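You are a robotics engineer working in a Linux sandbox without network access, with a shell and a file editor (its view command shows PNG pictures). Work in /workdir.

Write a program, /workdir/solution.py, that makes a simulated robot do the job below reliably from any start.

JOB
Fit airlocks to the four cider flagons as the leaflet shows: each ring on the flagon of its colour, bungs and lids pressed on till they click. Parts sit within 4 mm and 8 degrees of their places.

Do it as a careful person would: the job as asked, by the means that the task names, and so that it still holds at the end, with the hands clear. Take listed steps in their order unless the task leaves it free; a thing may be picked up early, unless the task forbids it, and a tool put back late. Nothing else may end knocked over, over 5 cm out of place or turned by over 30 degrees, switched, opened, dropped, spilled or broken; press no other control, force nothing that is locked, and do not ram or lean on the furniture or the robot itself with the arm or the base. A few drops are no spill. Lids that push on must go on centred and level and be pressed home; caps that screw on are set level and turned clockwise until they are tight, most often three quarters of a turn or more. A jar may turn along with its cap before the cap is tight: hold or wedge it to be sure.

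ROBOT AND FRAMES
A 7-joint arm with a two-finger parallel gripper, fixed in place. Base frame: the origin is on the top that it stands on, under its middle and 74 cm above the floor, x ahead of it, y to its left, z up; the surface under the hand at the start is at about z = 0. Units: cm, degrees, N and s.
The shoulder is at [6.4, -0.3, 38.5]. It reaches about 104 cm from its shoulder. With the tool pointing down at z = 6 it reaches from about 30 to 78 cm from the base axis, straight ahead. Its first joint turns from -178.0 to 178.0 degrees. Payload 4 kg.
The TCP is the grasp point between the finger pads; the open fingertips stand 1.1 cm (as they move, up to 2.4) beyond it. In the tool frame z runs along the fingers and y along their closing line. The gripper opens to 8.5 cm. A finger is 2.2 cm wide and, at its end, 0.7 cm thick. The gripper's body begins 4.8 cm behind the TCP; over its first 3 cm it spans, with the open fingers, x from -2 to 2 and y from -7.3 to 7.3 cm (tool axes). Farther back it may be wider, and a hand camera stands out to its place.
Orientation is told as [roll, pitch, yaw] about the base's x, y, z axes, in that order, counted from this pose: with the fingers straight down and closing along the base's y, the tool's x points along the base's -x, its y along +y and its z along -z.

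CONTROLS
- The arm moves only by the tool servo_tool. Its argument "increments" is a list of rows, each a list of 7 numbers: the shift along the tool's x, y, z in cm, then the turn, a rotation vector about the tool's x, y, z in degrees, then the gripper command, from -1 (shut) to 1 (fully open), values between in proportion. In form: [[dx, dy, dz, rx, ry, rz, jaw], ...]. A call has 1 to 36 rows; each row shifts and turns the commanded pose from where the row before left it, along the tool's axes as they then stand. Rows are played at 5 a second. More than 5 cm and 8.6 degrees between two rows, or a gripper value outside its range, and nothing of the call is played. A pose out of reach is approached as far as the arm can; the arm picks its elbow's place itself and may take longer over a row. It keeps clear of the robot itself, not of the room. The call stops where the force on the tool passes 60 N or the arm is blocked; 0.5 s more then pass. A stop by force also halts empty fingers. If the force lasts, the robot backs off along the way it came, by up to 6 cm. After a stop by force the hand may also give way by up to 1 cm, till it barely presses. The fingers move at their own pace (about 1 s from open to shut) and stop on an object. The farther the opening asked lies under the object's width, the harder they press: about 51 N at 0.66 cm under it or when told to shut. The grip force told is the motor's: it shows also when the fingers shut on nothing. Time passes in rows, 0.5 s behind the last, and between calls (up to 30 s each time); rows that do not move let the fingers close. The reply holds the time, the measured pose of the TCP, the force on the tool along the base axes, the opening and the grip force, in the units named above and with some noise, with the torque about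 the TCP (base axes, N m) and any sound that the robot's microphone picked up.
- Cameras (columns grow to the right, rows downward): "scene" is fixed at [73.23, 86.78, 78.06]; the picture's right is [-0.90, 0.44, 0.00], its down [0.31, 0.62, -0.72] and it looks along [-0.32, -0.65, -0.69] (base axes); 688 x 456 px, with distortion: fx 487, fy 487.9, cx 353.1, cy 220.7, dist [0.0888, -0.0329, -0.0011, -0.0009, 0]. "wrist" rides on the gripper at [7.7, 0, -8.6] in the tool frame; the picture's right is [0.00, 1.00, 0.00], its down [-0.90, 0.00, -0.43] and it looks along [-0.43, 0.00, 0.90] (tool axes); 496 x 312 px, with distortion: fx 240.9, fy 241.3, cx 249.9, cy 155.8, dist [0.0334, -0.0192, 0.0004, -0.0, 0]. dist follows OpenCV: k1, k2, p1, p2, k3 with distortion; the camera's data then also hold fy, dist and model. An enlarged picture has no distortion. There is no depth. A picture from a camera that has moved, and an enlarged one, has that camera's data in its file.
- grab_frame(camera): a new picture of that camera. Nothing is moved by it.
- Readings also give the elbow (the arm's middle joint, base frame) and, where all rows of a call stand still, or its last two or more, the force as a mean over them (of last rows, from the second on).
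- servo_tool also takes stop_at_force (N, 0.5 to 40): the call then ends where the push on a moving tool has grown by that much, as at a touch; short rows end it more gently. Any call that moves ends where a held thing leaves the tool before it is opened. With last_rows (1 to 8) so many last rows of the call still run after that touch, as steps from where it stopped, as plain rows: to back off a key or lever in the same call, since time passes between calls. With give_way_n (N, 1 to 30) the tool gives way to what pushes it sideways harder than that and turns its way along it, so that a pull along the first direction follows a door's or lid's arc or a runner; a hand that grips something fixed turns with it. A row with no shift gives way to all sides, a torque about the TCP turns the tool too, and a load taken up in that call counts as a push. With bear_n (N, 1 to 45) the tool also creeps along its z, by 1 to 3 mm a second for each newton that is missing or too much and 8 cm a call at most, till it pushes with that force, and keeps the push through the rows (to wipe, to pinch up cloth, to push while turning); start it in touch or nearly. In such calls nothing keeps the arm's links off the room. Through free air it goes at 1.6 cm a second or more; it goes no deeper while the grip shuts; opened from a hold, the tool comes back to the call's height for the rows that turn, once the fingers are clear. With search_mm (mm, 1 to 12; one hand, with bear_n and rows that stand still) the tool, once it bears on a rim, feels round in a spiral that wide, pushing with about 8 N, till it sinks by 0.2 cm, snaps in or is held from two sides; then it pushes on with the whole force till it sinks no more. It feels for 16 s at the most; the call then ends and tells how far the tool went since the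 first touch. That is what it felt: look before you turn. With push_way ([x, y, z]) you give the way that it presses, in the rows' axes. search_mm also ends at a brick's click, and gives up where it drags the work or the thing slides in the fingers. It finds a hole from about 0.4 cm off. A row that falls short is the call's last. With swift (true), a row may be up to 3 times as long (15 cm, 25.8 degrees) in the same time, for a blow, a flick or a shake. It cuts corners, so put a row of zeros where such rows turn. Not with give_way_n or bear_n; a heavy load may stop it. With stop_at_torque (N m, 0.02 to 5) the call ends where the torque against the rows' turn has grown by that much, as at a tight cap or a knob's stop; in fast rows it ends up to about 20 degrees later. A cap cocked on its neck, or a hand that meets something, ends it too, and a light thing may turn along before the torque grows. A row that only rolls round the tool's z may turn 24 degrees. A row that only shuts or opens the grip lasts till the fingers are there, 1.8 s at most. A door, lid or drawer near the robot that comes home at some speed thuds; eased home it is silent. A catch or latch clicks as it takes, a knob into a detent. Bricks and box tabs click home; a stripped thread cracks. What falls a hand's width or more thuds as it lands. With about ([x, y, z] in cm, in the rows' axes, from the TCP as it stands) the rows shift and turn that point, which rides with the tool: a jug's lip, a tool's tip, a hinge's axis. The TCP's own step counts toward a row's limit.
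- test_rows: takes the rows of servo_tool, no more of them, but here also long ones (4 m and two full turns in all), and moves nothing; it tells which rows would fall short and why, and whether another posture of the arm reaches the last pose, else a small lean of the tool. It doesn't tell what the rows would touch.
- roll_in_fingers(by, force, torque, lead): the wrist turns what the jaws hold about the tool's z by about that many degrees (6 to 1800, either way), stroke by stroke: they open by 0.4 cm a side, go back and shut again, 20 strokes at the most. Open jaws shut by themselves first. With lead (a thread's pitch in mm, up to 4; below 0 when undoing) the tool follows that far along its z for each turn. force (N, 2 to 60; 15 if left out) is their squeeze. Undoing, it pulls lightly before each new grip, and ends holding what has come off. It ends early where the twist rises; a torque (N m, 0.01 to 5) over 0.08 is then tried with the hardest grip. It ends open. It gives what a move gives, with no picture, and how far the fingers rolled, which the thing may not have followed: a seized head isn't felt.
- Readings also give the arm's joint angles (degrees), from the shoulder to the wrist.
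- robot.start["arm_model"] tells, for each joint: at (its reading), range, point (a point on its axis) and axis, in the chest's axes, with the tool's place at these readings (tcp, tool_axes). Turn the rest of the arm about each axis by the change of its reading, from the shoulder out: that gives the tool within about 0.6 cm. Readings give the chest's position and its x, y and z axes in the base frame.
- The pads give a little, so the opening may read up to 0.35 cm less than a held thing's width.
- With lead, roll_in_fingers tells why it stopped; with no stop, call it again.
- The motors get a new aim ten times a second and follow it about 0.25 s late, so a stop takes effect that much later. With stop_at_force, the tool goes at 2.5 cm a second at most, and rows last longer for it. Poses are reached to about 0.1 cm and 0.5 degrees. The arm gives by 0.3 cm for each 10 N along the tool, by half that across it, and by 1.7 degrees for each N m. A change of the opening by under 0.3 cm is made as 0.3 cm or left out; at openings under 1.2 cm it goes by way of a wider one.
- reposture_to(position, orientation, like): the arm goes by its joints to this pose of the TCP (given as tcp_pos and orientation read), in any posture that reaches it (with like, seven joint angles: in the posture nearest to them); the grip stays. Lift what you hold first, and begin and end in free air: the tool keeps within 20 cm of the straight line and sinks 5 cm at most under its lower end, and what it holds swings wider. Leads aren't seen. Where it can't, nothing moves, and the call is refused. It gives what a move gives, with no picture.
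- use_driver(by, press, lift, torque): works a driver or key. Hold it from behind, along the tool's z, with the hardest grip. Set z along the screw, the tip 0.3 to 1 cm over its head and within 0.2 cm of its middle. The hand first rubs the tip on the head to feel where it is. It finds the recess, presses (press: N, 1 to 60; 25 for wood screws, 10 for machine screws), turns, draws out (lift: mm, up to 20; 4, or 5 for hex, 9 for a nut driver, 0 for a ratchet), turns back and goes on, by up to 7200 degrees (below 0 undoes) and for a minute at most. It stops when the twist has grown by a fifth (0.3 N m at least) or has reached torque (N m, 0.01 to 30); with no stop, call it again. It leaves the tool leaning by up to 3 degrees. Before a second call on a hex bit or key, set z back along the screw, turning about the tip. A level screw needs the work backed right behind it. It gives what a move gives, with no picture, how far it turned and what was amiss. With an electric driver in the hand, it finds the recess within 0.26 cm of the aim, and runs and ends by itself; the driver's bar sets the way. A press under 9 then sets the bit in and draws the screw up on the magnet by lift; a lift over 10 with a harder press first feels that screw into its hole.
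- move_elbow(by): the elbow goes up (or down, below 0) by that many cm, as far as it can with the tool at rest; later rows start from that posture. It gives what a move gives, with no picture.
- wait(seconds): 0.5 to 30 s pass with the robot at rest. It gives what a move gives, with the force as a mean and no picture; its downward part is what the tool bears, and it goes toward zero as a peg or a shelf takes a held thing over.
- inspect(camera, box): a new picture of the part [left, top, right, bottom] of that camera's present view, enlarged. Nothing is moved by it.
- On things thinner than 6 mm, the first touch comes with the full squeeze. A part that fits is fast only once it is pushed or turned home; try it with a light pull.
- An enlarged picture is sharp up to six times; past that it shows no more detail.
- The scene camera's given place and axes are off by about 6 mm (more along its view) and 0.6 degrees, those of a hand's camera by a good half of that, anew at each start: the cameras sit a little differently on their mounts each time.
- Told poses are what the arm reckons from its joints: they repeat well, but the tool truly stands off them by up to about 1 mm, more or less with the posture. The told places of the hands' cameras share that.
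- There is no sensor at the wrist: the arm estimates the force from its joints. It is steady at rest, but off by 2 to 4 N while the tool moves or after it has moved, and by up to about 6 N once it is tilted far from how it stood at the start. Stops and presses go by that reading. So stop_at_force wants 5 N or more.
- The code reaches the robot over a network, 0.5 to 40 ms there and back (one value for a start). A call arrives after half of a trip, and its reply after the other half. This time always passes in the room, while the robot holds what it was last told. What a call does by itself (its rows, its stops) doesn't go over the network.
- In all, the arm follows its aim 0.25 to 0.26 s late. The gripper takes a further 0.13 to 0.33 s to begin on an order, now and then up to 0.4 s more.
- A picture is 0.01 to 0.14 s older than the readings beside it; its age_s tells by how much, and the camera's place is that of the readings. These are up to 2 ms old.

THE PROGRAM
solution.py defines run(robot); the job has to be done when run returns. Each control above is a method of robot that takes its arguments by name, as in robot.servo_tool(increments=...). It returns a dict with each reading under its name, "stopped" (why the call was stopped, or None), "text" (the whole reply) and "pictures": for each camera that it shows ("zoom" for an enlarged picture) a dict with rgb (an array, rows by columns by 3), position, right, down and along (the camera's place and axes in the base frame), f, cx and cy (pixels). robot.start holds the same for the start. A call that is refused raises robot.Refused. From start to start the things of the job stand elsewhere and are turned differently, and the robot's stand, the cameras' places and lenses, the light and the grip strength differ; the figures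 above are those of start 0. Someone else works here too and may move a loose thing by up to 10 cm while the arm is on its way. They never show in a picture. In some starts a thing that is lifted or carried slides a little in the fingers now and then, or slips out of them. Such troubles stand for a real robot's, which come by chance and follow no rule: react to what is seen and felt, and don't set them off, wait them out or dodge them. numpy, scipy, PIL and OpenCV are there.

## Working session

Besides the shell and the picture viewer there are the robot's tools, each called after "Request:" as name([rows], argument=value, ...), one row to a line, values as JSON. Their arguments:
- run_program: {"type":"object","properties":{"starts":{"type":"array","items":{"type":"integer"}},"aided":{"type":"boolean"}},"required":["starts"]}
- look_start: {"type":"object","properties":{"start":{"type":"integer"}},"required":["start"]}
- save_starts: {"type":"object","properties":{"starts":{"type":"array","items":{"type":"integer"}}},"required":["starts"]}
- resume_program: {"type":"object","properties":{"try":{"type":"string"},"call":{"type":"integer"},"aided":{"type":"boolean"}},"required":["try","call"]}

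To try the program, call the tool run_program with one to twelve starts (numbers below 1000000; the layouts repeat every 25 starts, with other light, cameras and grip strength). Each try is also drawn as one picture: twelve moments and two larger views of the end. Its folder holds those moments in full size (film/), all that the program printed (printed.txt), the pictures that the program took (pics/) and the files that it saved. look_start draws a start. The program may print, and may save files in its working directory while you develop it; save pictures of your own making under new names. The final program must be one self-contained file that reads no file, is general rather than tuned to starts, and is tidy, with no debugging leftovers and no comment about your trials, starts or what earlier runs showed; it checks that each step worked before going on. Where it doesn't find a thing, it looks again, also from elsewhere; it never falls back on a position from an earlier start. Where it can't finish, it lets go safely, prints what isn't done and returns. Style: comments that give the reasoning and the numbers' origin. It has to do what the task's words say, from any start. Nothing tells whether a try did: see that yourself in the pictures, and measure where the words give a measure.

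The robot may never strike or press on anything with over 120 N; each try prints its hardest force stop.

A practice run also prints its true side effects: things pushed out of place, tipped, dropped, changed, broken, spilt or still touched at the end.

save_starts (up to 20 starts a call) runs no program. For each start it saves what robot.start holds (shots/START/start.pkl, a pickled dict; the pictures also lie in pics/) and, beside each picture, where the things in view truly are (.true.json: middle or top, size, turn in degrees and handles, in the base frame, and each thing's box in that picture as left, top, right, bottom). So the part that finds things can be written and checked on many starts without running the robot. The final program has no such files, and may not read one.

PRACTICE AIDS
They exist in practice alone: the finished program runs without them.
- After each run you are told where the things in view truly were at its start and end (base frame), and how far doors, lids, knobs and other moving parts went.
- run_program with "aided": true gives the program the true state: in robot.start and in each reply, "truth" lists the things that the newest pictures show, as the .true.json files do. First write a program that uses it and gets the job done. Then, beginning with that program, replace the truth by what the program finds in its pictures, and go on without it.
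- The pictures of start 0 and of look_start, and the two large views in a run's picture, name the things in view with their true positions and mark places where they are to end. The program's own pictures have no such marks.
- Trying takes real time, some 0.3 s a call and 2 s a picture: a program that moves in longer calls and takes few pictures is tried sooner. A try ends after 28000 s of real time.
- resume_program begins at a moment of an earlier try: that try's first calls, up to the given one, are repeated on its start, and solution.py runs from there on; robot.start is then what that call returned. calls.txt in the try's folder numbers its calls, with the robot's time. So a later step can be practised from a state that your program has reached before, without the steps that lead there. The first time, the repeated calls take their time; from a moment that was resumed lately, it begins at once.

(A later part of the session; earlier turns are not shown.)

View /tmp/m.png

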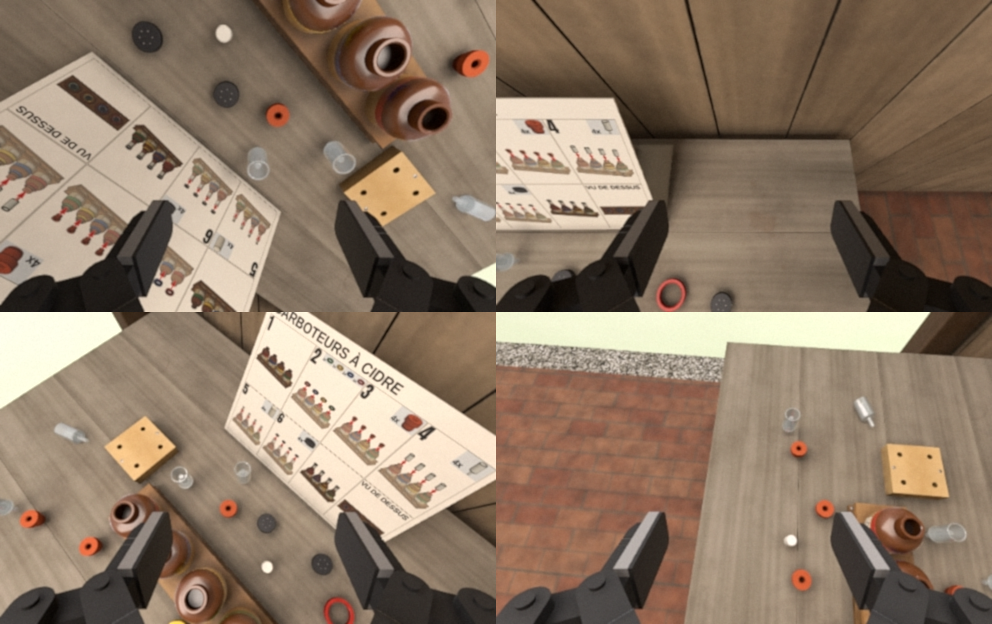

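```bash
cd /workdir && wc -l src/*.py && cat src/0_head.py src/3_vision.py
```

```text
    78 src/0_head.py
    70 src/1_shapes.py
   292 src/2_arm.py
   338 src/3_vision.py
   152 src/4_bench.py
   374 src/5_parts.py
   126 src/6_plan.py
   557 src/7_job.py
  1987 total
"""Fit airlocks to four cider flagons: rings, bungs, cups, bells and lids, in the leaflet's order.

The scene camera gives the rough layout; the hand's camera, once its mount is measured, gives the places. Each
part is measured from over it, again in the fingers and against its flagon, set on by feel, pressed till it clicks
if it is a bung or a lid, and looked at where it sits. A part that is moved or slips out is sought and taken anew.

Lengths are in cm, angles in degrees and forces in N; places are in the base frame unless named otherwise.
"""
from contextlib import suppress
from dataclasses import dataclass, field, replace
from itertools import compress, permutations, product

import cv2
import numpy as np
from scipy import ndimage
from scipy.optimize import least_squares
from scipy.spatial.transform import Rotation

UP = np.array([0.0, 0.0, 1.0])
TOOL_DOWN = np.diag([-1.0, 1.0, -1.0])  # the tool's axes at orientation [0, 0, 0]


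class Trouble(Exception):
    """A step didn't work; its text says what was seen or felt."""


def unit(v):
    """One or many vectors, scaled to length 1."""
    return v / np.maximum(np.linalg.norm(v, axis=-1, keepdims=True), 1e-9)


def turn(axis, degrees):
    """Rotation matrices about 'x', 'y' or 'z'; degrees may be an array."""
    a = np.radians(np.asarray(degrees, float))
    i, j = {"x": (1, 2), "y": (2, 0), "z": (0, 1)}[axis]
    m = np.zeros(a.shape + (3, 3)) + np.eye(3)
    m[..., i, i] = m[..., j, j] = np.cos(a)
    m[..., j, i], m[..., i, j] = np.sin(a), -np.sin(a)
    return m


def rotation(vector):
    """The rotation matrix for a rotation vector in degrees."""
    return Rotation.from_rotvec(vector, degrees=True).as_matrix()


def tool_axes(yaw, tilt):
    """The tool with a level closing line; a tilt above 0 points the fingers away from the camera's side."""
    return turn("z", yaw) @ turn("y", -np.asarray(tilt, float)) @ TOOL_DOWN


def swing(a, b):
    """The smallest rotation that takes direction a to direction b."""
    return Rotation.align_vectors([b], [a])[0].as_matrix()


def angle_between(a, b):
    """The angle between two directions."""
    return float(np.degrees(np.arccos(np.clip(unit(a) @ unit(b), -1, 1))))


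def across(axis):
    """Two unit vectors square to the axis and to each other."""
    first = unit(np.cross(UP if abs(axis[2]) < 0.9 else [0.0, 1.0, 0.0], axis))
    return first, np.cross(axis, first)


def circles(rings, count):
    """Points on level circles (radius, z) round the z axis, count on each."""
    a = np.linspace(0, 2 * np.pi, count, endpoint=False)
    return np.vstack([np.c_[radius * np.cos(a), radius * np.sin(a), np.full(count, z)] for radius, z in rings])


def grid(*values):
    """All combinations of the values, as one flat array for each."""
    return [g.ravel() for g in np.meshgrid(*values, indexing="ij")]


# ---------------------------------------------------------------------------------------------------------
# Pictures: colours and edges
# ---------------------------------------------------------------------------------------------------------

def ramp(value, zero, one):
    """A soft threshold: 0 up to the one bound, and 1 from the other on."""
    return np.clip((value - zero) / (one - zero), 0, 1)


def sample(image, pixels):
    """The image at these (fractional) pixels; 0 outside it."""
    flat = np.ascontiguousarray(pixels.reshape(-1, 2), np.float32)
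    padded = np.concatenate([flat, np.zeros((-len(flat) % 1024 + 1024, 2), np.float32)]).reshape(-1, 1024, 2)
    values = cv2.remap(image, padded, None, cv2.INTER_LINEAR).reshape((-1,) + image.shape[2:])
    return values[:len(flat)].reshape(pixels.shape[:-1] + image.shape[2:])


def bench_colour(rgb):
    """The colour of the bench: the commonest weak tint in the middle of a picture that shows mostly bench."""
    height, width = rgb.shape[:2]
    pixels = rgb[height // 8:, width // 6:-width // 6].reshape(-1, 3) + 4.0
    pixels = pixels[(pixels.min(1) > 50) & (pixels.max(1) < 250)]
    tint = np.log(pixels[:, [0, 2]] / pixels[:, [1]])
    counts, reds, blues = np.histogram2d(*tint.T, bins=70, range=[[-0.3, 0.4], [-0.5, 0.2]])
    i, j = np.unravel_index(ndimage.gaussian_filter(counts, 1.5).argmax(), counts.shape)
    return np.median(pixels[np.hypot(tint[:, 0] - reds[i] - 0.005, tint[:, 1] - blues[j] - 0.005) < 0.04], 0)


def balance(rgb, bench):
    """The picture divided by the colour that the bench has round each place, which evens out light and shade.

    bench is that colour roughly; the pixels that are taken for bench are chosen more strictly each round.
    """
    image = cv2.GaussianBlur(rgb, (0, 0), 0.7) + 4
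    small = cv2.resize(image, None, fx=0.25, fy=0.25, interpolation=cv2.INTER_AREA)
    local = usual = np.float32(bench)
    for tolerance in (0.1, 0.06, 0.045):
        red, green, blue = cv2.split(np.log(small / local))
        taken = np.float32((np.hypot(red - green, blue - green) < tolerance) & (np.abs(green) < 8 * tolerance))
        if taken.mean() > 0.1:
            usual = np.median(small[taken > 0], 0)
        local = ((cv2.GaussianBlur(small * taken[..., None], (0, 0), 6) + 0.02 * usual)
                 / (cv2.GaussianBlur(taken, (0, 0), 6)[..., None] + 0.02))
    return image / cv2.resize(local, image.shape[1::-1])


# Hue, its tolerance, and the least saturation, in balanced pictures; glare pales a colour down to that.
HUES = {"red": (1, 6, 0.25), "orange": (15, 5, 0.33), "glaze": (19, 7, 0.28), "wood": (33, 6, 0.25),
        "yellow": (52, 11, 0.3), "green": (133, 25, 0.2), "blue": (223, 12, 0.36)}


class View:
    """A picture with its camera. error is the camera's true shift (cm) and turn (degrees) in its own axes."""

    def __init__(self, picture, bench, error=np.zeros(6), hand=None):
        self.picture, self.bench = picture, bench
        self.hand = hand  # the fingers as obstacles to the sight, if the camera rides on the hand
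        self.rgb = np.asarray(picture["rgb"], np.float32)
        self.size = np.array(self.rgb.shape[1::-1])
        self.focal = np.array([picture["f"], picture.get("fy", picture["f"])], float)
        self.middle = np.array([picture["cx"], picture["cy"]], float)
        self.dist = np.array(picture.get("dist", np.zeros(5)), float)
        self.told_axes = Rotation.from_matrix([picture[k] for k in ("right", "down", "along")]).as_matrix()
        self.correct(error)
        self.cache = {}

    def correct(self, error):
        """Puts the camera where it truly is."""
        self.eye = np.array(self.picture["position"], float) + error[:3] @ self.told_axes
        self.axes = rotation(error[3:6]) @ self.told_axes

    def project(self, points):
        """The pixels of points, by OpenCV's lens model."""
        v = (points - self.eye) @ self.axes.T
        xy = np.clip(v[..., :2] / np.maximum(v[..., 2:], 1e-3), -3, 3)
        k1, k2, p1, p2 = self.dist[:4]
        r2 = np.minimum((xy ** 2).sum(-1, keepdims=True), 2.0)  # past the picture's corners the formula folds back
        xy = xy * (1 + k1 * r2 + k2 * r2 ** 2 + 2 * (xy @ [p2, p1])[..., None]) + r2 * [p2, p1]
        return xy * self.focal + self.middle

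    def rays(self, pixels):
        """The directions in which these pixels look."""
        matrix = np.array([[self.focal[0], 0, self.middle[0]], [0, self.focal[1], self.middle[1]], [0, 0, 1]])
        xy = cv2.undistortPoints(np.array(pixels, float).reshape(-1, 1, 2), matrix, self.dist).reshape(-1, 2)
        return unit(np.c_[xy, np.ones(len(xy))] @ self.axes)

    def on_level(self, pixels, z):
        """The points at a height that these pixels show."""
        rays = self.rays(pixels)
        return self.eye + rays * (z - self.eye[2]) / np.minimum(rays[:, 2:], -1e-3)

    def scale(self, point):
        """Pixels to the cm at a point."""
        return self.focal[0] / max((point - self.eye) @ self.axes[2], 1.0)

    def frames(self, pixels, margin=3):
        """Which pixels lie in the picture."""
        return ((pixels > margin) & (pixels < self.size - 1 - margin)).all(-1)

    def colour(self, name):
        """For each pixel, from 0 to 1, how well it shows the named colour."""
        if "balanced" not in self.cache:
            self.cache["balanced"] = balance(self.rgb, self.bench)
        if name not in self.cache:
            red, green, blue = cv2.split(self.cache["balanced"])
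            hue, saturation, _ = cv2.split(cv2.cvtColor(self.cache["balanced"], cv2.COLOR_RGB2HSV))
            if name in HUES:
                middle, tolerance, least = HUES[name]
                off = np.abs((hue - middle + 180) % 360 - 180)
                share = ramp(off, 1.7 * tolerance, tolerance) * ramp(saturation, least - 0.08, least + 0.08)
            else:
                # The bench is a warm grey, so clear, white and black plastic are all 10 to 30% bluer than it.
                share = ramp(np.log(blue / red), 0.04, 0.12) * ramp(saturation, 0.45, 0.35)
                if name == "white":
                    share *= np.maximum(ramp(green, 1.15, 1.35), ramp(self.rgb.min(-1), 225, 245))
                elif name == "dark":
                    black = ramp(green, 0.45, 0.3) * ramp(saturation, 0.45, 0.35)
                    share = np.maximum(share * ramp(green, 1.2, 0.95), black)
                elif name == "clear":
                    share *= ramp(green, 0.55, 0.75)
            self.cache[name] = np.float32(share)
        return self.cache[name]

    def slopes(self, blur):
        """The gradients' products xx, xy and yy over the channels, on a root scale that evens out light and shade."""
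        if blur not in self.cache:
            image = cv2.GaussianBlur(np.sqrt(self.rgb + 8), (0, 0), blur)
            gx, gy = (cv2.Sobel(image, -1, *order, scale=blur / 8) for order in ((1, 0), (0, 1)))
            self.cache[blur] = cv2.merge([(a * b).sum(-1) for a, b in ((gx, gx), (gx, gy), (gy, gy))])
        return self.cache[blur]

    def edge(self, pixels, normals, blur):
        """How strong an edge runs square to the normals at these pixels, from 0 to 1."""
        xx, xy, yy = np.moveaxis(sample(self.slopes(blur), pixels), -1, 0)
        nx, ny = np.moveaxis(np.float32(normals), -1, 0)
        square = np.abs(xx * nx ** 2 + xy * (2 * nx * ny) + yy * ny ** 2)
        strength = np.maximum(np.sqrt(square) - np.sqrt(np.abs(xx + yy - square)), 0)
        return strength / (strength + 0.25)  # 0.25: a step of about 15 grey levels, well over the grain

    def shifted(self, points, shifts):
        """The points' pixels for each of many small shifts of them all."""
        pixels = self.project(points + 0.1 * np.eye(4, 3)[:, None])
        return pixels[3] + np.tensordot(10 * shifts, pixels[:3] - pixels[3], 1)


@dataclass
class Outline:
    """Points on a shape's visible edges with the edges' directions, in a frame whose z is the shape's axis."""
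    view: View
    points: np.ndarray
    tangents: np.ndarray

    def pixels(self, origin, frame):
        """The points' pixels and the edges' normals there."""
        places = origin + self.points @ frame.T
        pixels = self.view.project(places)
        return pixels, unit(self.view.project(places + 0.02 * self.tangents @ frame.T) - pixels)[:, ::-1] * [1, -1]

    def score(self, origin, frame, shifts, blur):
        """The mean strength of the edges, for each of the shifts."""
        pixels = self.view.shifted(origin + self.points @ frame.T, shifts)
        return self.view.edge(pixels, self.pixels(origin, frame)[1], blur).sum(-1) / max(len(self.points), 1)

    def snap(self, origin, frame, reach):
        """The best edge within reach (pixels) of each point: its pixel, its normal and its weight."""
        pixels, normals = self.pixels(origin, frame)
        steps = np.arange(-reach, reach + 0.01, 0.25)
        strength = self.view.edge(pixels[:, None] + steps[:, None] * normals[:, None], normals[:, None], 1.0)
        peaks = np.zeros_like(strength)
        inner = strength[:, 1:-1]
        peaks[:, 1:-1] = inner * (inner >= strength[:, :-2]) * (inner >= strength[:, 2:])
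        best = (peaks * (1 - 0.5 * (steps / reach) ** 2)).argmax(1)
        weight = ramp(peaks[np.arange(len(best)), best], 0.1, 0.4)
        return pixels + steps[best][:, None] * normals, normals, weight


def hidden(view, points, others=None):
    """Which points lie outside a picture, or behind the fingers or the other things."""
    lost = ~view.frames(view.project(points))
    if view.hand is not None:
        lost |= view.hand(view.eye, points)
    return lost if others is None else lost | others.hide(view.eye, points)


def outline(shape, view, origin, frame, others=None):
    """The edges of a shape that a view shows: its rims, and the two flanks of each of its walls."""
    eye = (view.eye - origin) @ frame
    points, tangents = [], []
    for radius, z in shape.rims:
        a = np.linspace(0, 2 * np.pi, int(24 + 24 * radius), endpoint=False)
        points.append(np.c_[radius * np.cos(a), radius * np.sin(a), np.full(len(a), z)])
        tangents.append(np.c_[-np.sin(a), np.cos(a), 0 * a])
    for radius, low, high in shape.walls:
        if np.hypot(*eye[:2]) > 1.5 * radius:
            z = np.arange(low + 0.15, high - 0.1, 0.2)
            for a in np.arctan2(eye[1], eye[0]) + np.array([-1, 1]) * np.arccos(radius / np.hypot(*eye[:2])):
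                points.append(np.c_[np.full((len(z), 2), radius) * [np.cos(a), np.sin(a)], z])
                tangents.append(np.tile(UP, (len(z), 1)))
    points, tangents = np.vstack(points), np.vstack(tangents)
    seen = ~hidden(view, origin + points @ frame.T, others)
    rays = points[:, None] + unit(eye - points)[:, None] * np.geomspace(0.1, 6, 36)[:, None]
    r, z = np.hypot(rays[..., 0], rays[..., 1]), rays[..., 2]
    for inner, outer, low, high in shape.opaque:
        seen &= ~((r > inner + 0.02) & (r < outer - 0.02) & (z > low + 0.02) & (z < high - 0.02)).any(1)
    return Outline(view, points[seen], tangents[seen])


def fit_edges(outlines, place, start, spread, reaches=(4, 2.5, 1.5)):
    """Fits numbers to the pictures' edges, and tells the share of each outline that was found.

    place(numbers) gives (origin, frame) for each outline, and may correct the views on its way. spread tells how
    far each number is expected to lie from its start.
    """
    start, spread = np.array(start, float), np.array(spread, float)
    numbers = start
    for reach in reaches:
        snaps = [o.snap(*pose, reach) for o, pose in zip(outlines, place(numbers))]

        def misses(x):
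            return [((o.view.project(origin + o.points @ frame.T) - pixels) * normals).sum(1)
                    for o, (origin, frame), (pixels, normals, _) in zip(outlines, place(x), snaps)]

        def residuals(x):
            # Cauchy's loss: a point that snapped to some other edge hardly pulls.
            miss = np.concatenate(misses(x))
            pull = np.sign(miss) * np.sqrt(np.log1p((2.5 * miss / reach) ** 2)) * np.concatenate([s[2] for s in snaps])
            return np.r_[pull, (x - start) / spread]

        numbers = least_squares(residuals, numbers, x_scale=spread, max_nfev=12).x
    return numbers, [float((weight * (np.abs(miss) < reaches[-1] / 1.5)).sum() / max(len(miss), 20))
                     for miss, (_, _, weight) in zip(misses(numbers), snaps)]


def finger_shade(pos, axes, opening):
    """A test for what the fingers hide from the hand's camera."""
    tip, y = fingertip(opening), opening / 2
    boxes = [((-1.2, y - 0.05, tip - 4), (1.2, y + 1.4, tip + 0.1)),  # a finger,
             ((-2.1, y + 0.2, -9), (2.1, y + 3.6, tip - 3.2)),  # its links,
             ((-2.1, 0, -9), (2.1, y + 1, -4.8))]  # and half of the palm

    def shade(eye, points):
        eye, points = (eye - pos) @ axes, (points - pos) @ axes
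        shaded = np.zeros(points.shape[:-1], bool)
        for (low, high), side in product(boxes, (1, -1)):
            a, b = points * [1, side, 1], eye * [1, side, 1]
            t = (np.array([low, high]).reshape((2,) + (1,) * (a.ndim - 1) + (3,)) - a) / (b - a + 1e-9)
            shaded |= np.maximum(t.min(0).max(-1), 0) < np.minimum(t.max(0).min(-1), 1)
        return shaded

    return shade


class Eyes:
    """Takes pictures, and knows how the hand's camera truly sits."""

    def __init__(self, robot, arm):
        self.robot, self.arm = robot, arm
        self.error = np.zeros(6)
        self.first = robot.start["pictures"]["wrist"]
        self.bench = {name: bench_colour(picture["rgb"]) for name, picture in robot.start["pictures"].items()}
        told = View(self.first, None)
        self.mount = (told.eye - arm.pos) @ arm.axes  # the camera's place and axes in the tool frame
        self.mount_axes = told.axes @ arm.axes

    def wrap(self, picture):
        """The view for a picture that the hand's camera has just taken."""
        return View(picture, self.bench["wrist"], self.error, finger_shade(self.arm.pos, self.arm.axes, self.arm.width))

    def imagine(self, pos, axes, opening):
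        """The camera as it would stand with the tool at a pose."""
        then = dict(zip(("right", "down", "along"), self.mount_axes @ axes.T), position=pos + axes @ self.mount)
        return View({**self.first, **then}, None, self.error, finger_shade(pos, axes, opening))

    def scene(self):
        """A new picture of the fixed camera."""
        return View(self.robot.grab_frame(camera="scene")["pictures"]["scene"], self.bench["scene"])

    def wide(self):
        """A new picture of all that the hand's camera sees."""
        return self.wrap(self.robot.grab_frame(camera="wrist")["pictures"]["wrist"])

    def close(self, points, margin):
        """An enlarged picture of these points, with a margin (cm) round them."""
        points = np.reshape(points, (-1, 3))
        view = self.imagine(self.arm.pos, self.arm.axes, self.arm.width)
        pixels, extra = view.project(points), margin * view.scale(points.mean(0))
        half = np.maximum((np.ptp(pixels, axis=0) / 2 + extra), view.size / 12)  # no gain past six times
        half = np.minimum(view.size / 2, view.size * (half / view.size).max())
        middle = np.clip((pixels.min(0) + pixels.max(0)) / 2, half, view.size - half)
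        box = [int(round(v)) for v in (*(middle - half), *(middle + half))]
        return self.wrap(self.robot.inspect(camera="wrist", box=box)["pictures"]["zoom"])

    def go_and_face(self, target, distance, bench, lean=0, bearing=None):
        """Takes the camera to a pose that shows the target, clear of the fingers, from that distance.

        The sight should lean by about `lean` from straight down and, if given, the hand should have about that
        yaw; where the reach or the room doesn't allow it, the nearest pose that they do allow is taken.
        """
        obstacles, solid = bench.airspace(), bench.fixtures()
        yaw, tilt, far = grid(np.arange(0, 360, 15.0), np.arange(-65, 46, 10.0), distance * np.array([1, 1.2, 1.45]))
        axes = tool_axes(yaw, tilt)
        sight = turn("y", -15) @ UP  # 15 degrees off the tool's axis: in the upper, free part of the picture
        pos = target - (axes @ (self.mount + far[:, None] * sight)[..., None])[..., 0]
        q = posture(pos, axes)
        cost = (np.abs(np.abs(tilt + 15) - lean) + 60 * (far / distance - 1) + 0.1 * np.abs(tilt)
                + 0.3 * np.maximum(15 - np.abs(q[:, 5]), 0))
        if bearing is None:
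            cost += 0.04 * np.abs(q - posture(self.arm.pos, self.arm.axes)).sum(1)
        else:
            cost += 0.3 * np.abs((yaw - bearing + 180) % 360 - 180)
        usable = np.flatnonzero(reachable(q) & (pos[:, 2] > 9))
        usable = usable[obstacles.clearance(pos[usable], axes[usable], self.arm.opening, self.arm.load) > 3]
        usable = [i for i in sorted(usable, key=lambda i: cost[i])[:120]
                  if not solid.hide(pos[i] + axes[i] @ self.mount, target[None] + 1.5 * UP)[0]]
        if usable:
            i = next((i for i in usable[:20] if self.arm.route(pos[i], axes[i], obstacles)), usable[0])
            with suppress(Trouble):
                self.arm.travel(pos[i], axes[i], obstacles)
                return True
        return False


def best_shift(shape, view, origin, frame, reach, others=None, weight=None, ways=np.eye(3)[:2]):
    """Where within reach of origin, along two ways, a shape's edges fit a view best, and their score there.

    The search is coarse first and then fine; weight(origin, shifts) may favour some places.
    """
    pixel, edges = 1 / view.scale(origin), outline(shape, view, origin, frame, others)
    if len(edges.points) < 20:
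        return origin, 0.0
    for blur in (3.0, 1.2) if reach > 14 * pixel else (1.2,):
        steps = np.arange(-reach, reach + 1e-6, max(0.8 * blur * pixel, reach / 30))
        shifts = np.column_stack(grid(steps, steps)) @ ways
        scores = edges.score(origin, frame, shifts, blur) * (1 if weight is None else weight(origin, shifts))
        origin, reach = origin + shifts[scores.argmax()], 5 * pixel
    return origin, float(scores.max())
```

```bash
cd /workdir && cat src/4_bench.py
```

```text
# ---------------------------------------------------------------------------------------------------------
# The bench: the fixed things
# ---------------------------------------------------------------------------------------------------------

def facing_arc(view, colour, places, radius, z):
    """The mean of a colour over the side of a level circle that faces the camera, for many middles (x, y)."""
    towards = view.eye[:2] - places
    a = np.arctan2(towards[..., 1], towards[..., 0])[..., None] + np.radians([-60, -30, 0, 30, 60])
    points = np.stack([places[..., :1] + radius * np.cos(a), places[..., 1:] + radius * np.sin(a), z + 0 * a], -1)
    return sample(view.colour(colour), view.project(points)).mean(-1)


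def find_row(view):
    """The row of flagons, roughly: its middle, its bearing, and how plainly it was seen (0 to 1).

    A flagon is a coloured band under a glazed shoulder and neck; the row is four of these, each with another
    colour, at the tray's pitch.
    """
    step = 0.6
    places = np.stack(np.meshgrid(np.arange(-20, 100, step), np.arange(-80, 80, step), indexing="ij"), -1)
    glaze = np.mean([facing_arc(view, "glaze", places, r, z) for r, z in ((4.2, 8.6), (3, 10), (1.9, 11.5))], 0)
    bands = np.stack([facing_arc(view, c, places, *BAND) for c in RING_COLOURS], -1)
    maps = cv2.dilate(np.float32(glaze[..., None] * (0.15 + bands)), np.ones((2, 2)))
    best = (0.0, np.zeros(2), 0.0)
    for bearing in np.arange(0, 180, 1.5):
        shifts = np.round((np.arange(4)[:, None] - 1.5) * FLAGON_PITCH / step * turn("z", bearing)[:2, 0]).astype(int)
        slots = [np.roll(maps, -shift, (0, 1)) for shift in shifts]
        i = np.unravel_index(sum(np.sqrt(slot.max(-1)) for slot in slots).argmax(), maps.shape[:2])
        score = max(np.mean([np.sqrt(slot[i][c]) for slot, c in zip(slots, order)]) for order in permutations(range(4)))
        best = max(best, (float(score), places[i] - step / 2, bearing), key=lambda b: b[0])
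    return best[1], best[2], best[0]


def row_places(middle, bearing):
    """The four flagons' places in such a row."""
    return np.r_[middle[:2], 0] + (np.arange(4)[:, None] - 1.5) * FLAGON_PITCH * turn("z", bearing)[:, 0]


def find_necks(view, middle, bearing):
    """The four flagons' places from a picture from above, given the row to within 4 cm and 6 degrees."""
    steps = np.arange(-4, 4.01, 0.1)
    shifts = np.column_stack(grid(steps, steps, [0]))
    best = (0.0, None)
    for turned in np.arange(-6, 6.1, 0.75):
        places = row_places(middle, bearing + turned)
        scores = np.mean([outline(NECK, view, p, np.eye(3)).score(p, np.eye(3), shifts, 1.0) for p in places], 0)
        best = max(best, (float(scores.max()), places + shifts[scores.argmax()]), key=lambda b: b[0])
    return best[1], best[0]


def border(corners):
    """The edges of a flat thing with these corners: points on them, and their directions there."""
    corners = np.array(corners, float)
    sides = np.roll(corners, -1, 0) - corners
    steps = np.linspace(0.04, 0.96, 24)
    return (corners[:, None] + steps[:, None] * sides[:, None]).reshape(-1, 3), np.repeat(unit(sides), len(steps), 0)


def seen_border(view, corners, origin, frame):
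    """What a view shows of those edges."""
    points, tangents = border(corners)
    seen = ~hidden(view, origin + points @ frame.T)
    return Outline(view, points[seen], tangents[seen])


def search_border(view, corners, middle, reach, bearings):
    """The place and bearing, near those given, at which a flat thing's edges fit a view best, and their score."""
    edges, pixel = Outline(view, *border(corners)), 1 / view.scale(middle)
    for blur in (3.0, 1.2):
        steps = np.arange(-reach, reach + 1e-6, 1.2 * blur * pixel)
        shifts = np.column_stack(grid(steps, steps, [0]))
        scores = np.array([edges.score(middle, turn("z", bearing), shifts, blur) for bearing in bearings])
        i, j = np.unravel_index(scores.argmax(), scores.shape)
        middle, reach, bearings = middle + shifts[j], 8 * pixel, bearings[i] + np.arange(-3, 3.1, 0.5)
    return middle, bearings[len(bearings) // 2], float(scores.max())


def refine_border(views, corners, middle, bearing):
    """The place and bearing of a flat thing, fitted to all the pictures that show a good part of its edges."""
    outlines = [seen_border(view, corners, middle, turn("z", bearing)) for view in views]
    outlines = [o for o in outlines if len(o.points) > 15]
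    if not outlines:
        return middle, bearing
    x, _ = fit_edges(outlines, lambda x: [(np.r_[x[:2], 0], turn("z", x[2]))] * len(outlines),
                     np.r_[middle[:2], bearing], [1.5, 1.5, 2], reaches=(12, 7, 3))
    return np.r_[x[:2], 0], x[2]


def find_leaflet(view, middle, bearing):
    """The middle of the leaflet's foot, its bearing and its score; it faces the row from one side or the other."""
    return max((search_border(view, LEAFLET, np.r_[middle[:2], 0] - 25 * turn("z", side)[:, 1], 16,
                              side + np.arange(-12, 13, 3.0)) for side in (bearing, bearing + 180)), key=lambda f: f[2])


def find_block(view, middle, bearing):
    """The same for the wooden block: the squarest patch of bare wood beside the tray."""
    steps = np.arange(-50, 50.1, 1.0)
    offsets = np.column_stack(grid(steps, steps, [0]))
    offsets = offsets[(np.abs(offsets[:, 0]) > TRAY[0] + 4) | (np.abs(offsets[:, 1]) > TRAY[1] + 4)]
    places = np.r_[middle[:2], 0] + offsets @ turn("z", bearing).T
    top = np.column_stack(grid([-4, -1.5, 1.5, 4], [-4, -1.5, 1.5, 4], [BLOCK_TOP]))
    points, tangents = border(BLOCK)
    normals = Outline(view, points, tangents).pixels(np.r_[middle[:2], 0], turn("z", bearing))[1]
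    edges = view.edge(view.project(places[:, None] + points @ turn("z", bearing).T), normals, 3.0).mean(1)
    wood = sample(np.maximum(view.colour("wood"), view.colour("yellow")), view.project(places[:, None] + top)).mean(1)
    likely = places[np.argsort(-(0.5 + wood) * edges)[:4]]
    bearings = bearing + np.arange(-45, 45, 5.0)
    return max((search_border(view, BLOCK, place, 2, bearings) for place in likely), key=lambda f: f[2])


def read_bands(views, places):
    """The colour of each flagon's band: of all ways to deal out the four colours, the one that fits best."""
    votes = np.zeros((4, 4))
    for view, (i, place) in product(views, enumerate(places)):
        band = place + BAND[1] * UP + (FLAGON_RADIUS + 0.5) * unit((view.eye - place) * [1, 1, 0])
        if 25 < angle_between(view.eye - band, UP) and not hidden(view, band[None])[0]:
            votes[i] += [facing_arc(view, c, place[:2], *BAND) for c in RING_COLOURS]
    order = max(permutations(range(4)), key=lambda order: np.sqrt(votes[range(4), order]).sum())
    return [RING_COLOURS[c] for c in order]


def calibrate(views, marks):
    """The camera's error and the true places of upright things (shape, origin), from pictures from many sides.

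    Only the middles of their outlines count, so the result doesn't hang on their radii.
    """
    level, sights = np.eye(3), []
    for view, (i, (shape, origin)) in product(views, enumerate(marks)):
        top = origin + shape.height * UP
        whole = view.frames(view.project(top), 1.2 * shape.radius * view.scale(top))
        if whole and angle_between(view.eye - top, UP) < 55:
            found, score = best_shift(shape, view, origin, level, 0.9)
            if score > 0.4:
                x, (share,) = fit_edges([outline(shape, view, found, level)], lambda x: [(np.r_[x, origin[2]], level)],
                                        found[:2], [1, 1], reaches=(1.5, 1.5))
                if share > 0.6:
                    sights.append((view, i, view.project(np.r_[x, top[2]])))
    tops = np.array([origin + shape.height * UP for shape, origin in marks])

    def residuals(x):
        for view in views:
            view.correct(x[:6])
        moved = tops + np.c_[x[7:].reshape(-1, 2), np.full(len(tops), x[6])]
        # A middle is measured to about 0.25 px. The mount is told to about 0.4 cm and degrees, heights to 0.1 cm.
        misses = np.ravel([view.project(moved[i]) - pixel for view, i, pixel in sights]) / 0.25
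        return np.r_[np.sign(misses) * np.sqrt(2 * np.log1p(misses ** 2 / 2)), x[:6] / 0.4, x[6] / 0.1, x[7:] / 1.0]

    x = least_squares(residuals, np.zeros(7 + 2 * len(marks))).x
    residuals(x)
    return x[:6], [origin + np.r_[shift, 0] for (_, origin), shift in zip(marks, x[7:].reshape(-1, 2))]
```

```bash
cd /workdir && cat src/7_job.py | head -300
```

```text
# ---------------------------------------------------------------------------------------------------------
# The job
# ---------------------------------------------------------------------------------------------------------

def takes(flagon, part):
    """Whether a part is the one that a flagon needs next."""
    return len(flagon.fitted) == PARTS.index(part.shape) and (part.shape is not RING or part.colour == flagon.colour)


def sits(part, flagon, proud):
    """Whether a part is centred and level on a flagon, as the job asks, and at most that far over its seat."""
    off = part.middle - flagon.place - (part.shape.seat + part.shape.height / 2) * UP
    if part.shape is BELL:  # it has play in its cup, and its top alone shows little of its slope and height
        return np.hypot(*off[:2]) < 0.6 and off[2] < proud + 0.5
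    return np.hypot(*off[:2]) < 0.4 and off[2] < proud and part.tilt < 8


def core(flagon):
    """The neck with the bung in it, as what hides a part that goes round or into them."""
    return sum((p.body for p in flagon.fitted if p.shape is BUNG), Obstacles([(*flagon.place[:2], 1.85, 0, NECK_TOP)]))


class Fitter:
    """Does the job, and keeps track of what is done."""

    def __init__(self, robot):
        self.arm = Arm(robot)
        self.eyes = Eyes(robot, self.arm)
        self.bench = None
        self.held = None  # the part in the fingers, in the tool frame
        self.missed = None  # where the hand was when a part went missing
        self.mishaps = (Trouble, robot.Refused, ValueError)  # the last comes of a fit that has nothing to go on

    @property
    def now(self):
        """The arm's posture."""
        return posture(self.arm.pos, self.arm.axes)

    # ----- Finding things -----

    def find_rig(self):
        """The tray, the leaflet and the block, roughly. If one isn't plain to see, the hand moves and looks too."""
        views = [self.eyes.scene()]
        for side in (-45, 0, 50, None):
            middle, bearing, plain = max((find_row(view) for view in views), key=lambda f: f[2])
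            leaflet, block = (max((find(view, middle, bearing) for view in views), key=lambda f: f[2])
                              for find in (find_leaflet, find_block))
            note('rig',plain,leaflet[2],block[2])
            # In full sight they score over 0.6, 0.7 and 0.8; partly hidden ones and chance finds about 0.5 at most.
            if side is None or min(plain, leaflet[2], block[2]) > 0.57:
                break
            lookout = turn("z", side) @ [48.0, 0, 42], tool_axes(side + 180, -45)
            self.arm.travel(*lookout, STAND + Obstacles([(0, 0, 200, 0, 27)]))  # over the leaflet's top
            views += [self.eyes.scene(), self.eyes.wide()]
        if plain < 0.42:
            raise Trouble("the flagons aren't to be found")
        self.bench = Bench(middle, leaflet[1] + (bearing - leaflet[1] + 90) % 180 - 90, leaflet[:2], block[:2])

    def look_from(self, u, v, z, distance, lean=0, bearing=None):
        """A list with a wide picture of a place that is told in the tray's frame; empty if the hand can't get there."""
        middle, axes = self.bench.row
        there = self.eyes.go_and_face(middle + axes @ [u, v, z], distance, self.bench, lean, bearing)
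        return [self.eyes.wide()] if there else []

    def survey(self):
        """Measures the camera's mount and the fixed things, reads the flagons' colours and finds the parts."""
        bench = self.bench
        middle, axes = bench.row
        bearing = np.degrees(np.arctan2(axes[1, 0], axes[0, 0]))
        views = []
        for distance, side in ((26, None), (30, bearing + 90), (22, bearing - 90)):
            views += self.look_from(0, 0, NECK_TOP, distance, 0, side)
            places, plain = max((find_necks(view, middle, bearing) for view in views), key=lambda f: f[1],
                                default=(None, 0))
            note('necks',plain)
            if plain > 0.43:  # four necks score over 0.55, other edges under 0.35
                break
        else:
            raise Trouble("the flagons' necks aren't to be found")
        for flagon, place in zip(bench.flagons, places):
            flagon.place = place
        # The camera's mount shows in pictures of the necks from all sides; the slanted ones also show the bands.
        for u, distance, lean, side in ((-8, 20, 0, 90), (0, 26, 42, -90), (8, 20, 0, -90), (0, 24, 0, 0),
                                        (0, 26, 35, 180), (0, 22, 0, 180)):
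            views += self.look_from(u, 0, NECK_TOP, distance, lean, bearing + side)
        for u, v in ((-36, 17), (-12, 19), (12, 19), (36, 17), (36, -17), (12, -14), (-12, -14), (-36, -17)):
            views += self.look_from(u, v, 0, 38)
        self.eyes.error, places = calibrate(views, [(NECK, place) for place in places])
        bench.leaflet = refine_border(views, LEAFLET, *bench.leaflet)
        bench.block = refine_border(views, BLOCK, *bench.block)
        for flagon, place, colour in zip(bench.flagons, places, read_bands(views, places)):
            flagon.place, flagon.colour = place, colour
        for view in views:
            bench.update(view)
        for part in bench.loose:
            part.certain = part.upright and part.score > LIKELY + 0.1
        marks = [(p.shape, p.origin) for p in bench.loose if p.upright and p.shape is not CUP]
        self.eyes.error, places = calibrate(views, [(NECK, place) for place in places] + marks)
        for flagon, place in zip(bench.flagons, places):
            flagon.place = place

    def examine(self, part):
        """Finds out from near, from above and from aside, whether a loose part is there and how it lies."""
        bench, wide, close = self.bench, [], []
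        for lean in (0, 40):
            if self.eyes.go_and_face(part.middle, 19, bench, lean):
                wide.append(self.eyes.wide())
                if not close:
                    bench.update(wide[0], [part.colour])
                    same = [p for p in bench.loose if p.colour == part.colour and not p.certain
                            and np.linalg.norm(p.middle - part.middle) < 4]
                    part = min(same, key=lambda p: np.linalg.norm(p.middle - part.middle), default=part)
                close.append(self.eyes.close(part.middle, np.hypot(part.shape.radius, part.shape.height / 2) + 1.3))
        bench.loose = [p for p in bench.loose if p is not part]
        seen = recognise(part, wide, close, bench.fixtures()) if close else None
        note('examine',part,part.middle,part.tilt,part.score,'->',*([seen.middle,seen.tilt,seen.score] if seen else []),data=(part,seen or part))
        if seen and seen.score > 0.5:
            bench.loose = [p for p in bench.loose if p.colour != part.colour or not p.overlaps(seen)] + [seen]
        else:
            bench.dismissed.append(part)

    def sights(self, start):
        """Targets and leans with which the camera sees all of the bench that is within reach, from start outward."""
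        middle, axes = self.bench.row
        found = []
        for lean, shift in ((0, 0), (40, 9)):  # the second round looks between the first one's targets
            steps = np.column_stack(grid(np.arange(-54 + shift, 55, 18), np.arange(-30 + shift, 60, 17), [0]))
            # The robot's plate overhangs the bench; what lies under its edge shows only to a slanted sight.
            more = [(14, -12, 0), (15, 3, 0), (14, 18, 0), (3, -18, 0)] if lean else [start * [1, 1, 0]]
            places = np.vstack([middle + steps @ axes.T, more])
            places = places[(np.linalg.norm(places - SHOULDER * [1, 1, 0], axis=1) < 88) & (places[:, 0] > -10)]
            found += [(place, lean) for place in sorted(places, key=lambda place: np.linalg.norm(place - start))]
        return found

    def search(self, colours, count):
        """The loose parts of these colours, each one certain.

        If fewer than count are known, it looks round where one went missing; if none is known then, all over.
        """
        bench = self.bench
        start, nearby = (self.arm.pos, 0) if self.missed is None else (self.missed, 7)
        bench.dismissed, self.missed = [], None
        for i, (target, lean) in enumerate(self.sights(start)):
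            for _ in range(8):
                doubtful = [p for p in bench.loose if p.colour in colours and not p.certain]
                if doubtful and sum(p.colour in colours and p.certain for p in bench.loose) < count:
                    self.examine(max(doubtful, key=lambda p: p.score))
            if sum(p.colour in colours and p.certain for p in bench.loose) >= (count if i < nearby else 1):
                break
            note('search',target)
            if self.eyes.go_and_face(target, 30, bench, lean):
                bench.update(self.eyes.wide(), colours)
        bench.dismissed = []
        bench.loose = [p for p in bench.loose if p.certain or p.score > LIKELY]
        return [p for p in bench.loose if p.colour in colours and p.certain]

    # ----- Planning -----

    def reach_flagon(self, held, flagon, spins=SPINS, part=None):
        """The best way to bring a held part down on a flagon, if there is one; part is the same, while it is loose."""
        shape, obstacles = held.shape, self.bench.obstacles(part, flagon)
        goal = held.moved(flagon.place + shape.release * UP, UP)
        return best_reach(held, goal, obstacles, self.now, shape.entry - shape.release + 4.5, spins)

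    def best_flagon(self, held, part):
        """The cost of the easiest and nearest of the flagons that take a part in that hold, and that flagon."""
        reaches = [(self.reach_flagon(held, f, part=part), f) for f in self.bench.flagons if takes(f, held)]
        costs = [(r.cost + 0.03 * np.linalg.norm(f.place - part.middle), f) for r, f in reaches if r]
        return min(costs, key=lambda c: c[0], default=(np.inf, None))

    def direct(self, part):
        """The best grasp of those that also suit a flagon; there the fingers don't come from below."""
        choice = [(held, cost) for held, cost in holds(part) if held.axis[2] < 0.1]
        return best_grasp(part, choice, self.bench.obstacles(part), self.now,
                          lambda held: self.best_flagon(held, part)[0])

    def berths(self, part):
        """Ways to put a part down on the bench, each with the cost of going on from there."""
        due, found = any(takes(flagon, part) for flagon in self.bench.flagons), []
        for place, axis in product(self.bench.free_places()[:3], directions({*part.shape.tilts, 90}, 45)):
            berth = replace(part, tries=0).laid(place, axis)
            # From where no grasp suits a flagon, it takes one more turn on the bench, or two if it is upside down.
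            cost = min(self.direct(berth)[0], 30 + berth.tilt / 3) if due else berth.tilt / 5
            # Where the fingers would reach the bench first, they let go just over it.
            found += [(berth, cost), (berth.laid(place + 0.4 * UP, axis), cost + 4)]
        return found

    def best_berth(self, held, berths):
        """The cost of the easiest of the berths, that berth, and the way to it."""
        obstacles, best = self.bench.obstacles(), (np.inf, None, None)
        for berth, cost in sorted(berths, key=lambda b: b[1]):
            reach = best_reach(held, berth, obstacles, self.now) if cost < best[0] else None
            if reach and cost + reach.cost < best[0]:
                best = (cost + reach.cost, berth, reach)
        return best

    def low_ways(self, flagon, pos, axes):
        """Detours to a pose by a flagon that keep a held part low and beside the tray till it is near; short first.

        A part that falls from high up, or on a flagon, bounces far and may end out of reach.
        """
        middle, row = self.bench.row
        u = (self.arm.pos - middle) @ row[:, 0]
        level = OVER_ALL - self.held.carried(np.zeros(3), axes).ground[2]
        ways = []
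        for v, outward, lift in product((11, -11, 14, -14, 17, -17), (None, 0, 6), (0, 3)):
            apron = flagon.place + row @ [0, v, level + lift]
            corner = middle + row @ [u + np.copysign(outward or 0, u), v, level + lift]
            along = [] if outward is None else [corner, (corner + apron) / 2]
            stops = np.array([self.arm.pos, *along, apron, np.r_[apron[:2], pos[2] + 1.5]])
            q = posture(stops[1:], np.tile(axes, (len(stops) - 1, 1, 1)))
            if reachable(q).all() and np.hypot(*(self.arm.pos - flagon.place)[:2]) > abs(v) + 2:
                ways.append((np.linalg.norm(np.diff(stops, axis=0), axis=1).sum() + 3 * lift + abs(v), list(q)))
        return [q for _, q in sorted(ways, key=lambda way: way[0])]

    # ----- Picking up and putting down -----

    def look_at_part(self, part):
        """Measures a loose part from over it, and checks that it lies as it is thought to."""
        bench, view = self.bench, self.eyes.close(part.balls[:, :3], 1.6)
        seen, share = measure(part, view, bench.obstacles(part), np.eye(3), part.middle,
                              (0.7, 0.7, 0.001, 12 if abs(part.axis[2]) < 0.9 else 0.01, 0.01))
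        note('hover',part,part.origin,seen.origin-part.origin,seen.axis,share,*([seen.badge_in(view,None),seen.flipped().badge_in(view,None)] if part.shape.badge else []))
        wrong_way = (part.shape is LID and seen.badge_in(view, None) < -0.2
                     or part.shape is BELL and abs(part.axis[2]) < 0.5
                     and seen.flipped().badge_in(view, None) > max(seen.badge_in(view, None), 0) + 0.6)
        if share < 0.5 or wrong_way:
            part.certain, part.detail = False, 0.0
            raise Trouble(f"the {part} isn't as it was seen before")
        part.origin, part.axis, part.detail = seen.origin, seen.axis, 2 * ENLARGED

    def pick(self, part, held, reach):
        """Takes a loose part, after a last look from over it."""
        arm, bench = self.arm, self.bench
        part.tries += 1
        arm.opening = reach.opening
        arm.travel(reach.pos + reach.back, reach.axes, bench.airspace())
        bench.update(self.eyes.wide())
        if part not in bench.loose:
            raise Trouble(f"the {part} isn't where it was seen before")
        self.look_at_part(part)
        reach = best_reach(held, part, bench.obstacles(part), self.now, spins=[reach.spin])
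        if reach is None:
            raise Trouble(f"there is less room round the {part} than it seemed")
        arm.opening = reach.opening
        arm.settle(reach.pos + reach.back, reach.axes, 0.25)
        near = reach.pos + unit(reach.back) * (part.shape.height - part.shape.reach + 0.6)
        touched = arm.line(near, step=0.5, rest=0, stop_at_force=7) or arm.line(reach.pos, step=0.3, stop_at_force=7)
        if touched:
            y, z = arm.width / 2 + 0.35, fingertip(arm.width)
            tips = arm.pos + [(0, -y, z), (0, y, z)] @ arm.axes.T
            bench.felt += Obstacles([(*tip[:2], 0.2, 0, tip[2]) for tip in tips])
        elif arm.off(reach.pos, reach.axes) > 0.9:  # the arm keeps farther off its own stand than it must
            bench.felt += STAND.grown(1.5)
            arm.line(reach.pos + reach.back)
            raise Trouble(f"the arm falls short of the {part}")
        else:
            arm.grip(held.span - part.shape.squeeze)
        note('grip',touched,held.axis,arm.pos-reach.pos,arm.width,arm.reply['finger_force'],arm.force)
        if touched or not arm.grips or arm.width > held.span + 0.35:
            arm.grip(reach.opening)
            arm.line(reach.pos + reach.back)
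            part.certain, part.detail = False, 0.0
            bench.update(self.eyes.wide())
            raise Trouble("the fingers " + ("met something by" if touched else "didn't get") + f" the {part}")
        bench.loose.remove(part)
        self.held = replace(part.held(arm.pos, arm.axes), span=held.span)
        self.held.origin[1] -= self.held.middle[1]  # the fingers centre it
        arm.load = self.held.balls
        arm.follow([(reach.pos + 0.6 * UP, reach.axes), (reach.pos + reach.back, reach.axes)], step=1.5)

    def see_held(self, others=None):
        """Measures how the part sits in the fingers now: it may have slid along the pads or turned between them."""
        arm, part = self.arm, self.held.carried(self.arm.pos, self.arm.axes)
        view = self.eyes.close(part.balls[:, :3], 1.3)
        pads = arm.pos + arm.axes[:, 2] * (fingertip(arm.width) - 0.6)
        # The rubber bung gives in the grip; unsquashed, it reads 0.05 under its width.
        pressed = min(arm.width / (part.span - 0.05), 1) if part.shape is BUNG else 1
        squash = arm.axes @ np.diag([1, pressed, 1]) @ arm.axes.T
        for spread in ((0.9, 0.9, 0.15, 15, 0.3), (2.0, 2.0, 0.15, 45, 0.3)):
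            seen, share = measure(part, view, others, arm.axes.T[[0, 2, 1]], pads, spread, squash=squash)
            note('held',part,seen.held(arm.pos,arm.axes).origin-self.held.origin,angle_between(seen.axis,part.axis),share,arm.width,data=(self.held,seen))
            if share > 0.55:
                self.held = seen.held(arm.pos, arm.axes)
                arm.load = self.held.balls
                return

    def let_go(self, opening, retreat):
        """Opens the fingers and takes the hand away; gives the part as it was left."""
        part, self.held = self.held.carried(self.arm.pos, self.arm.axes), None
        self.arm.grip(opening)
        self.arm.line(retreat)
        return replace(part, score=1.0, detail=0.0, certain=False)

    def put_down(self, berths):
        """Sets the held part on the bench, to take it anew or to have it out of the way."""
        arm, bench = self.arm, self.bench
        self.see_held()
        _, berth, reach = self.best_berth(self.held, berths)
        if berth is None:
```

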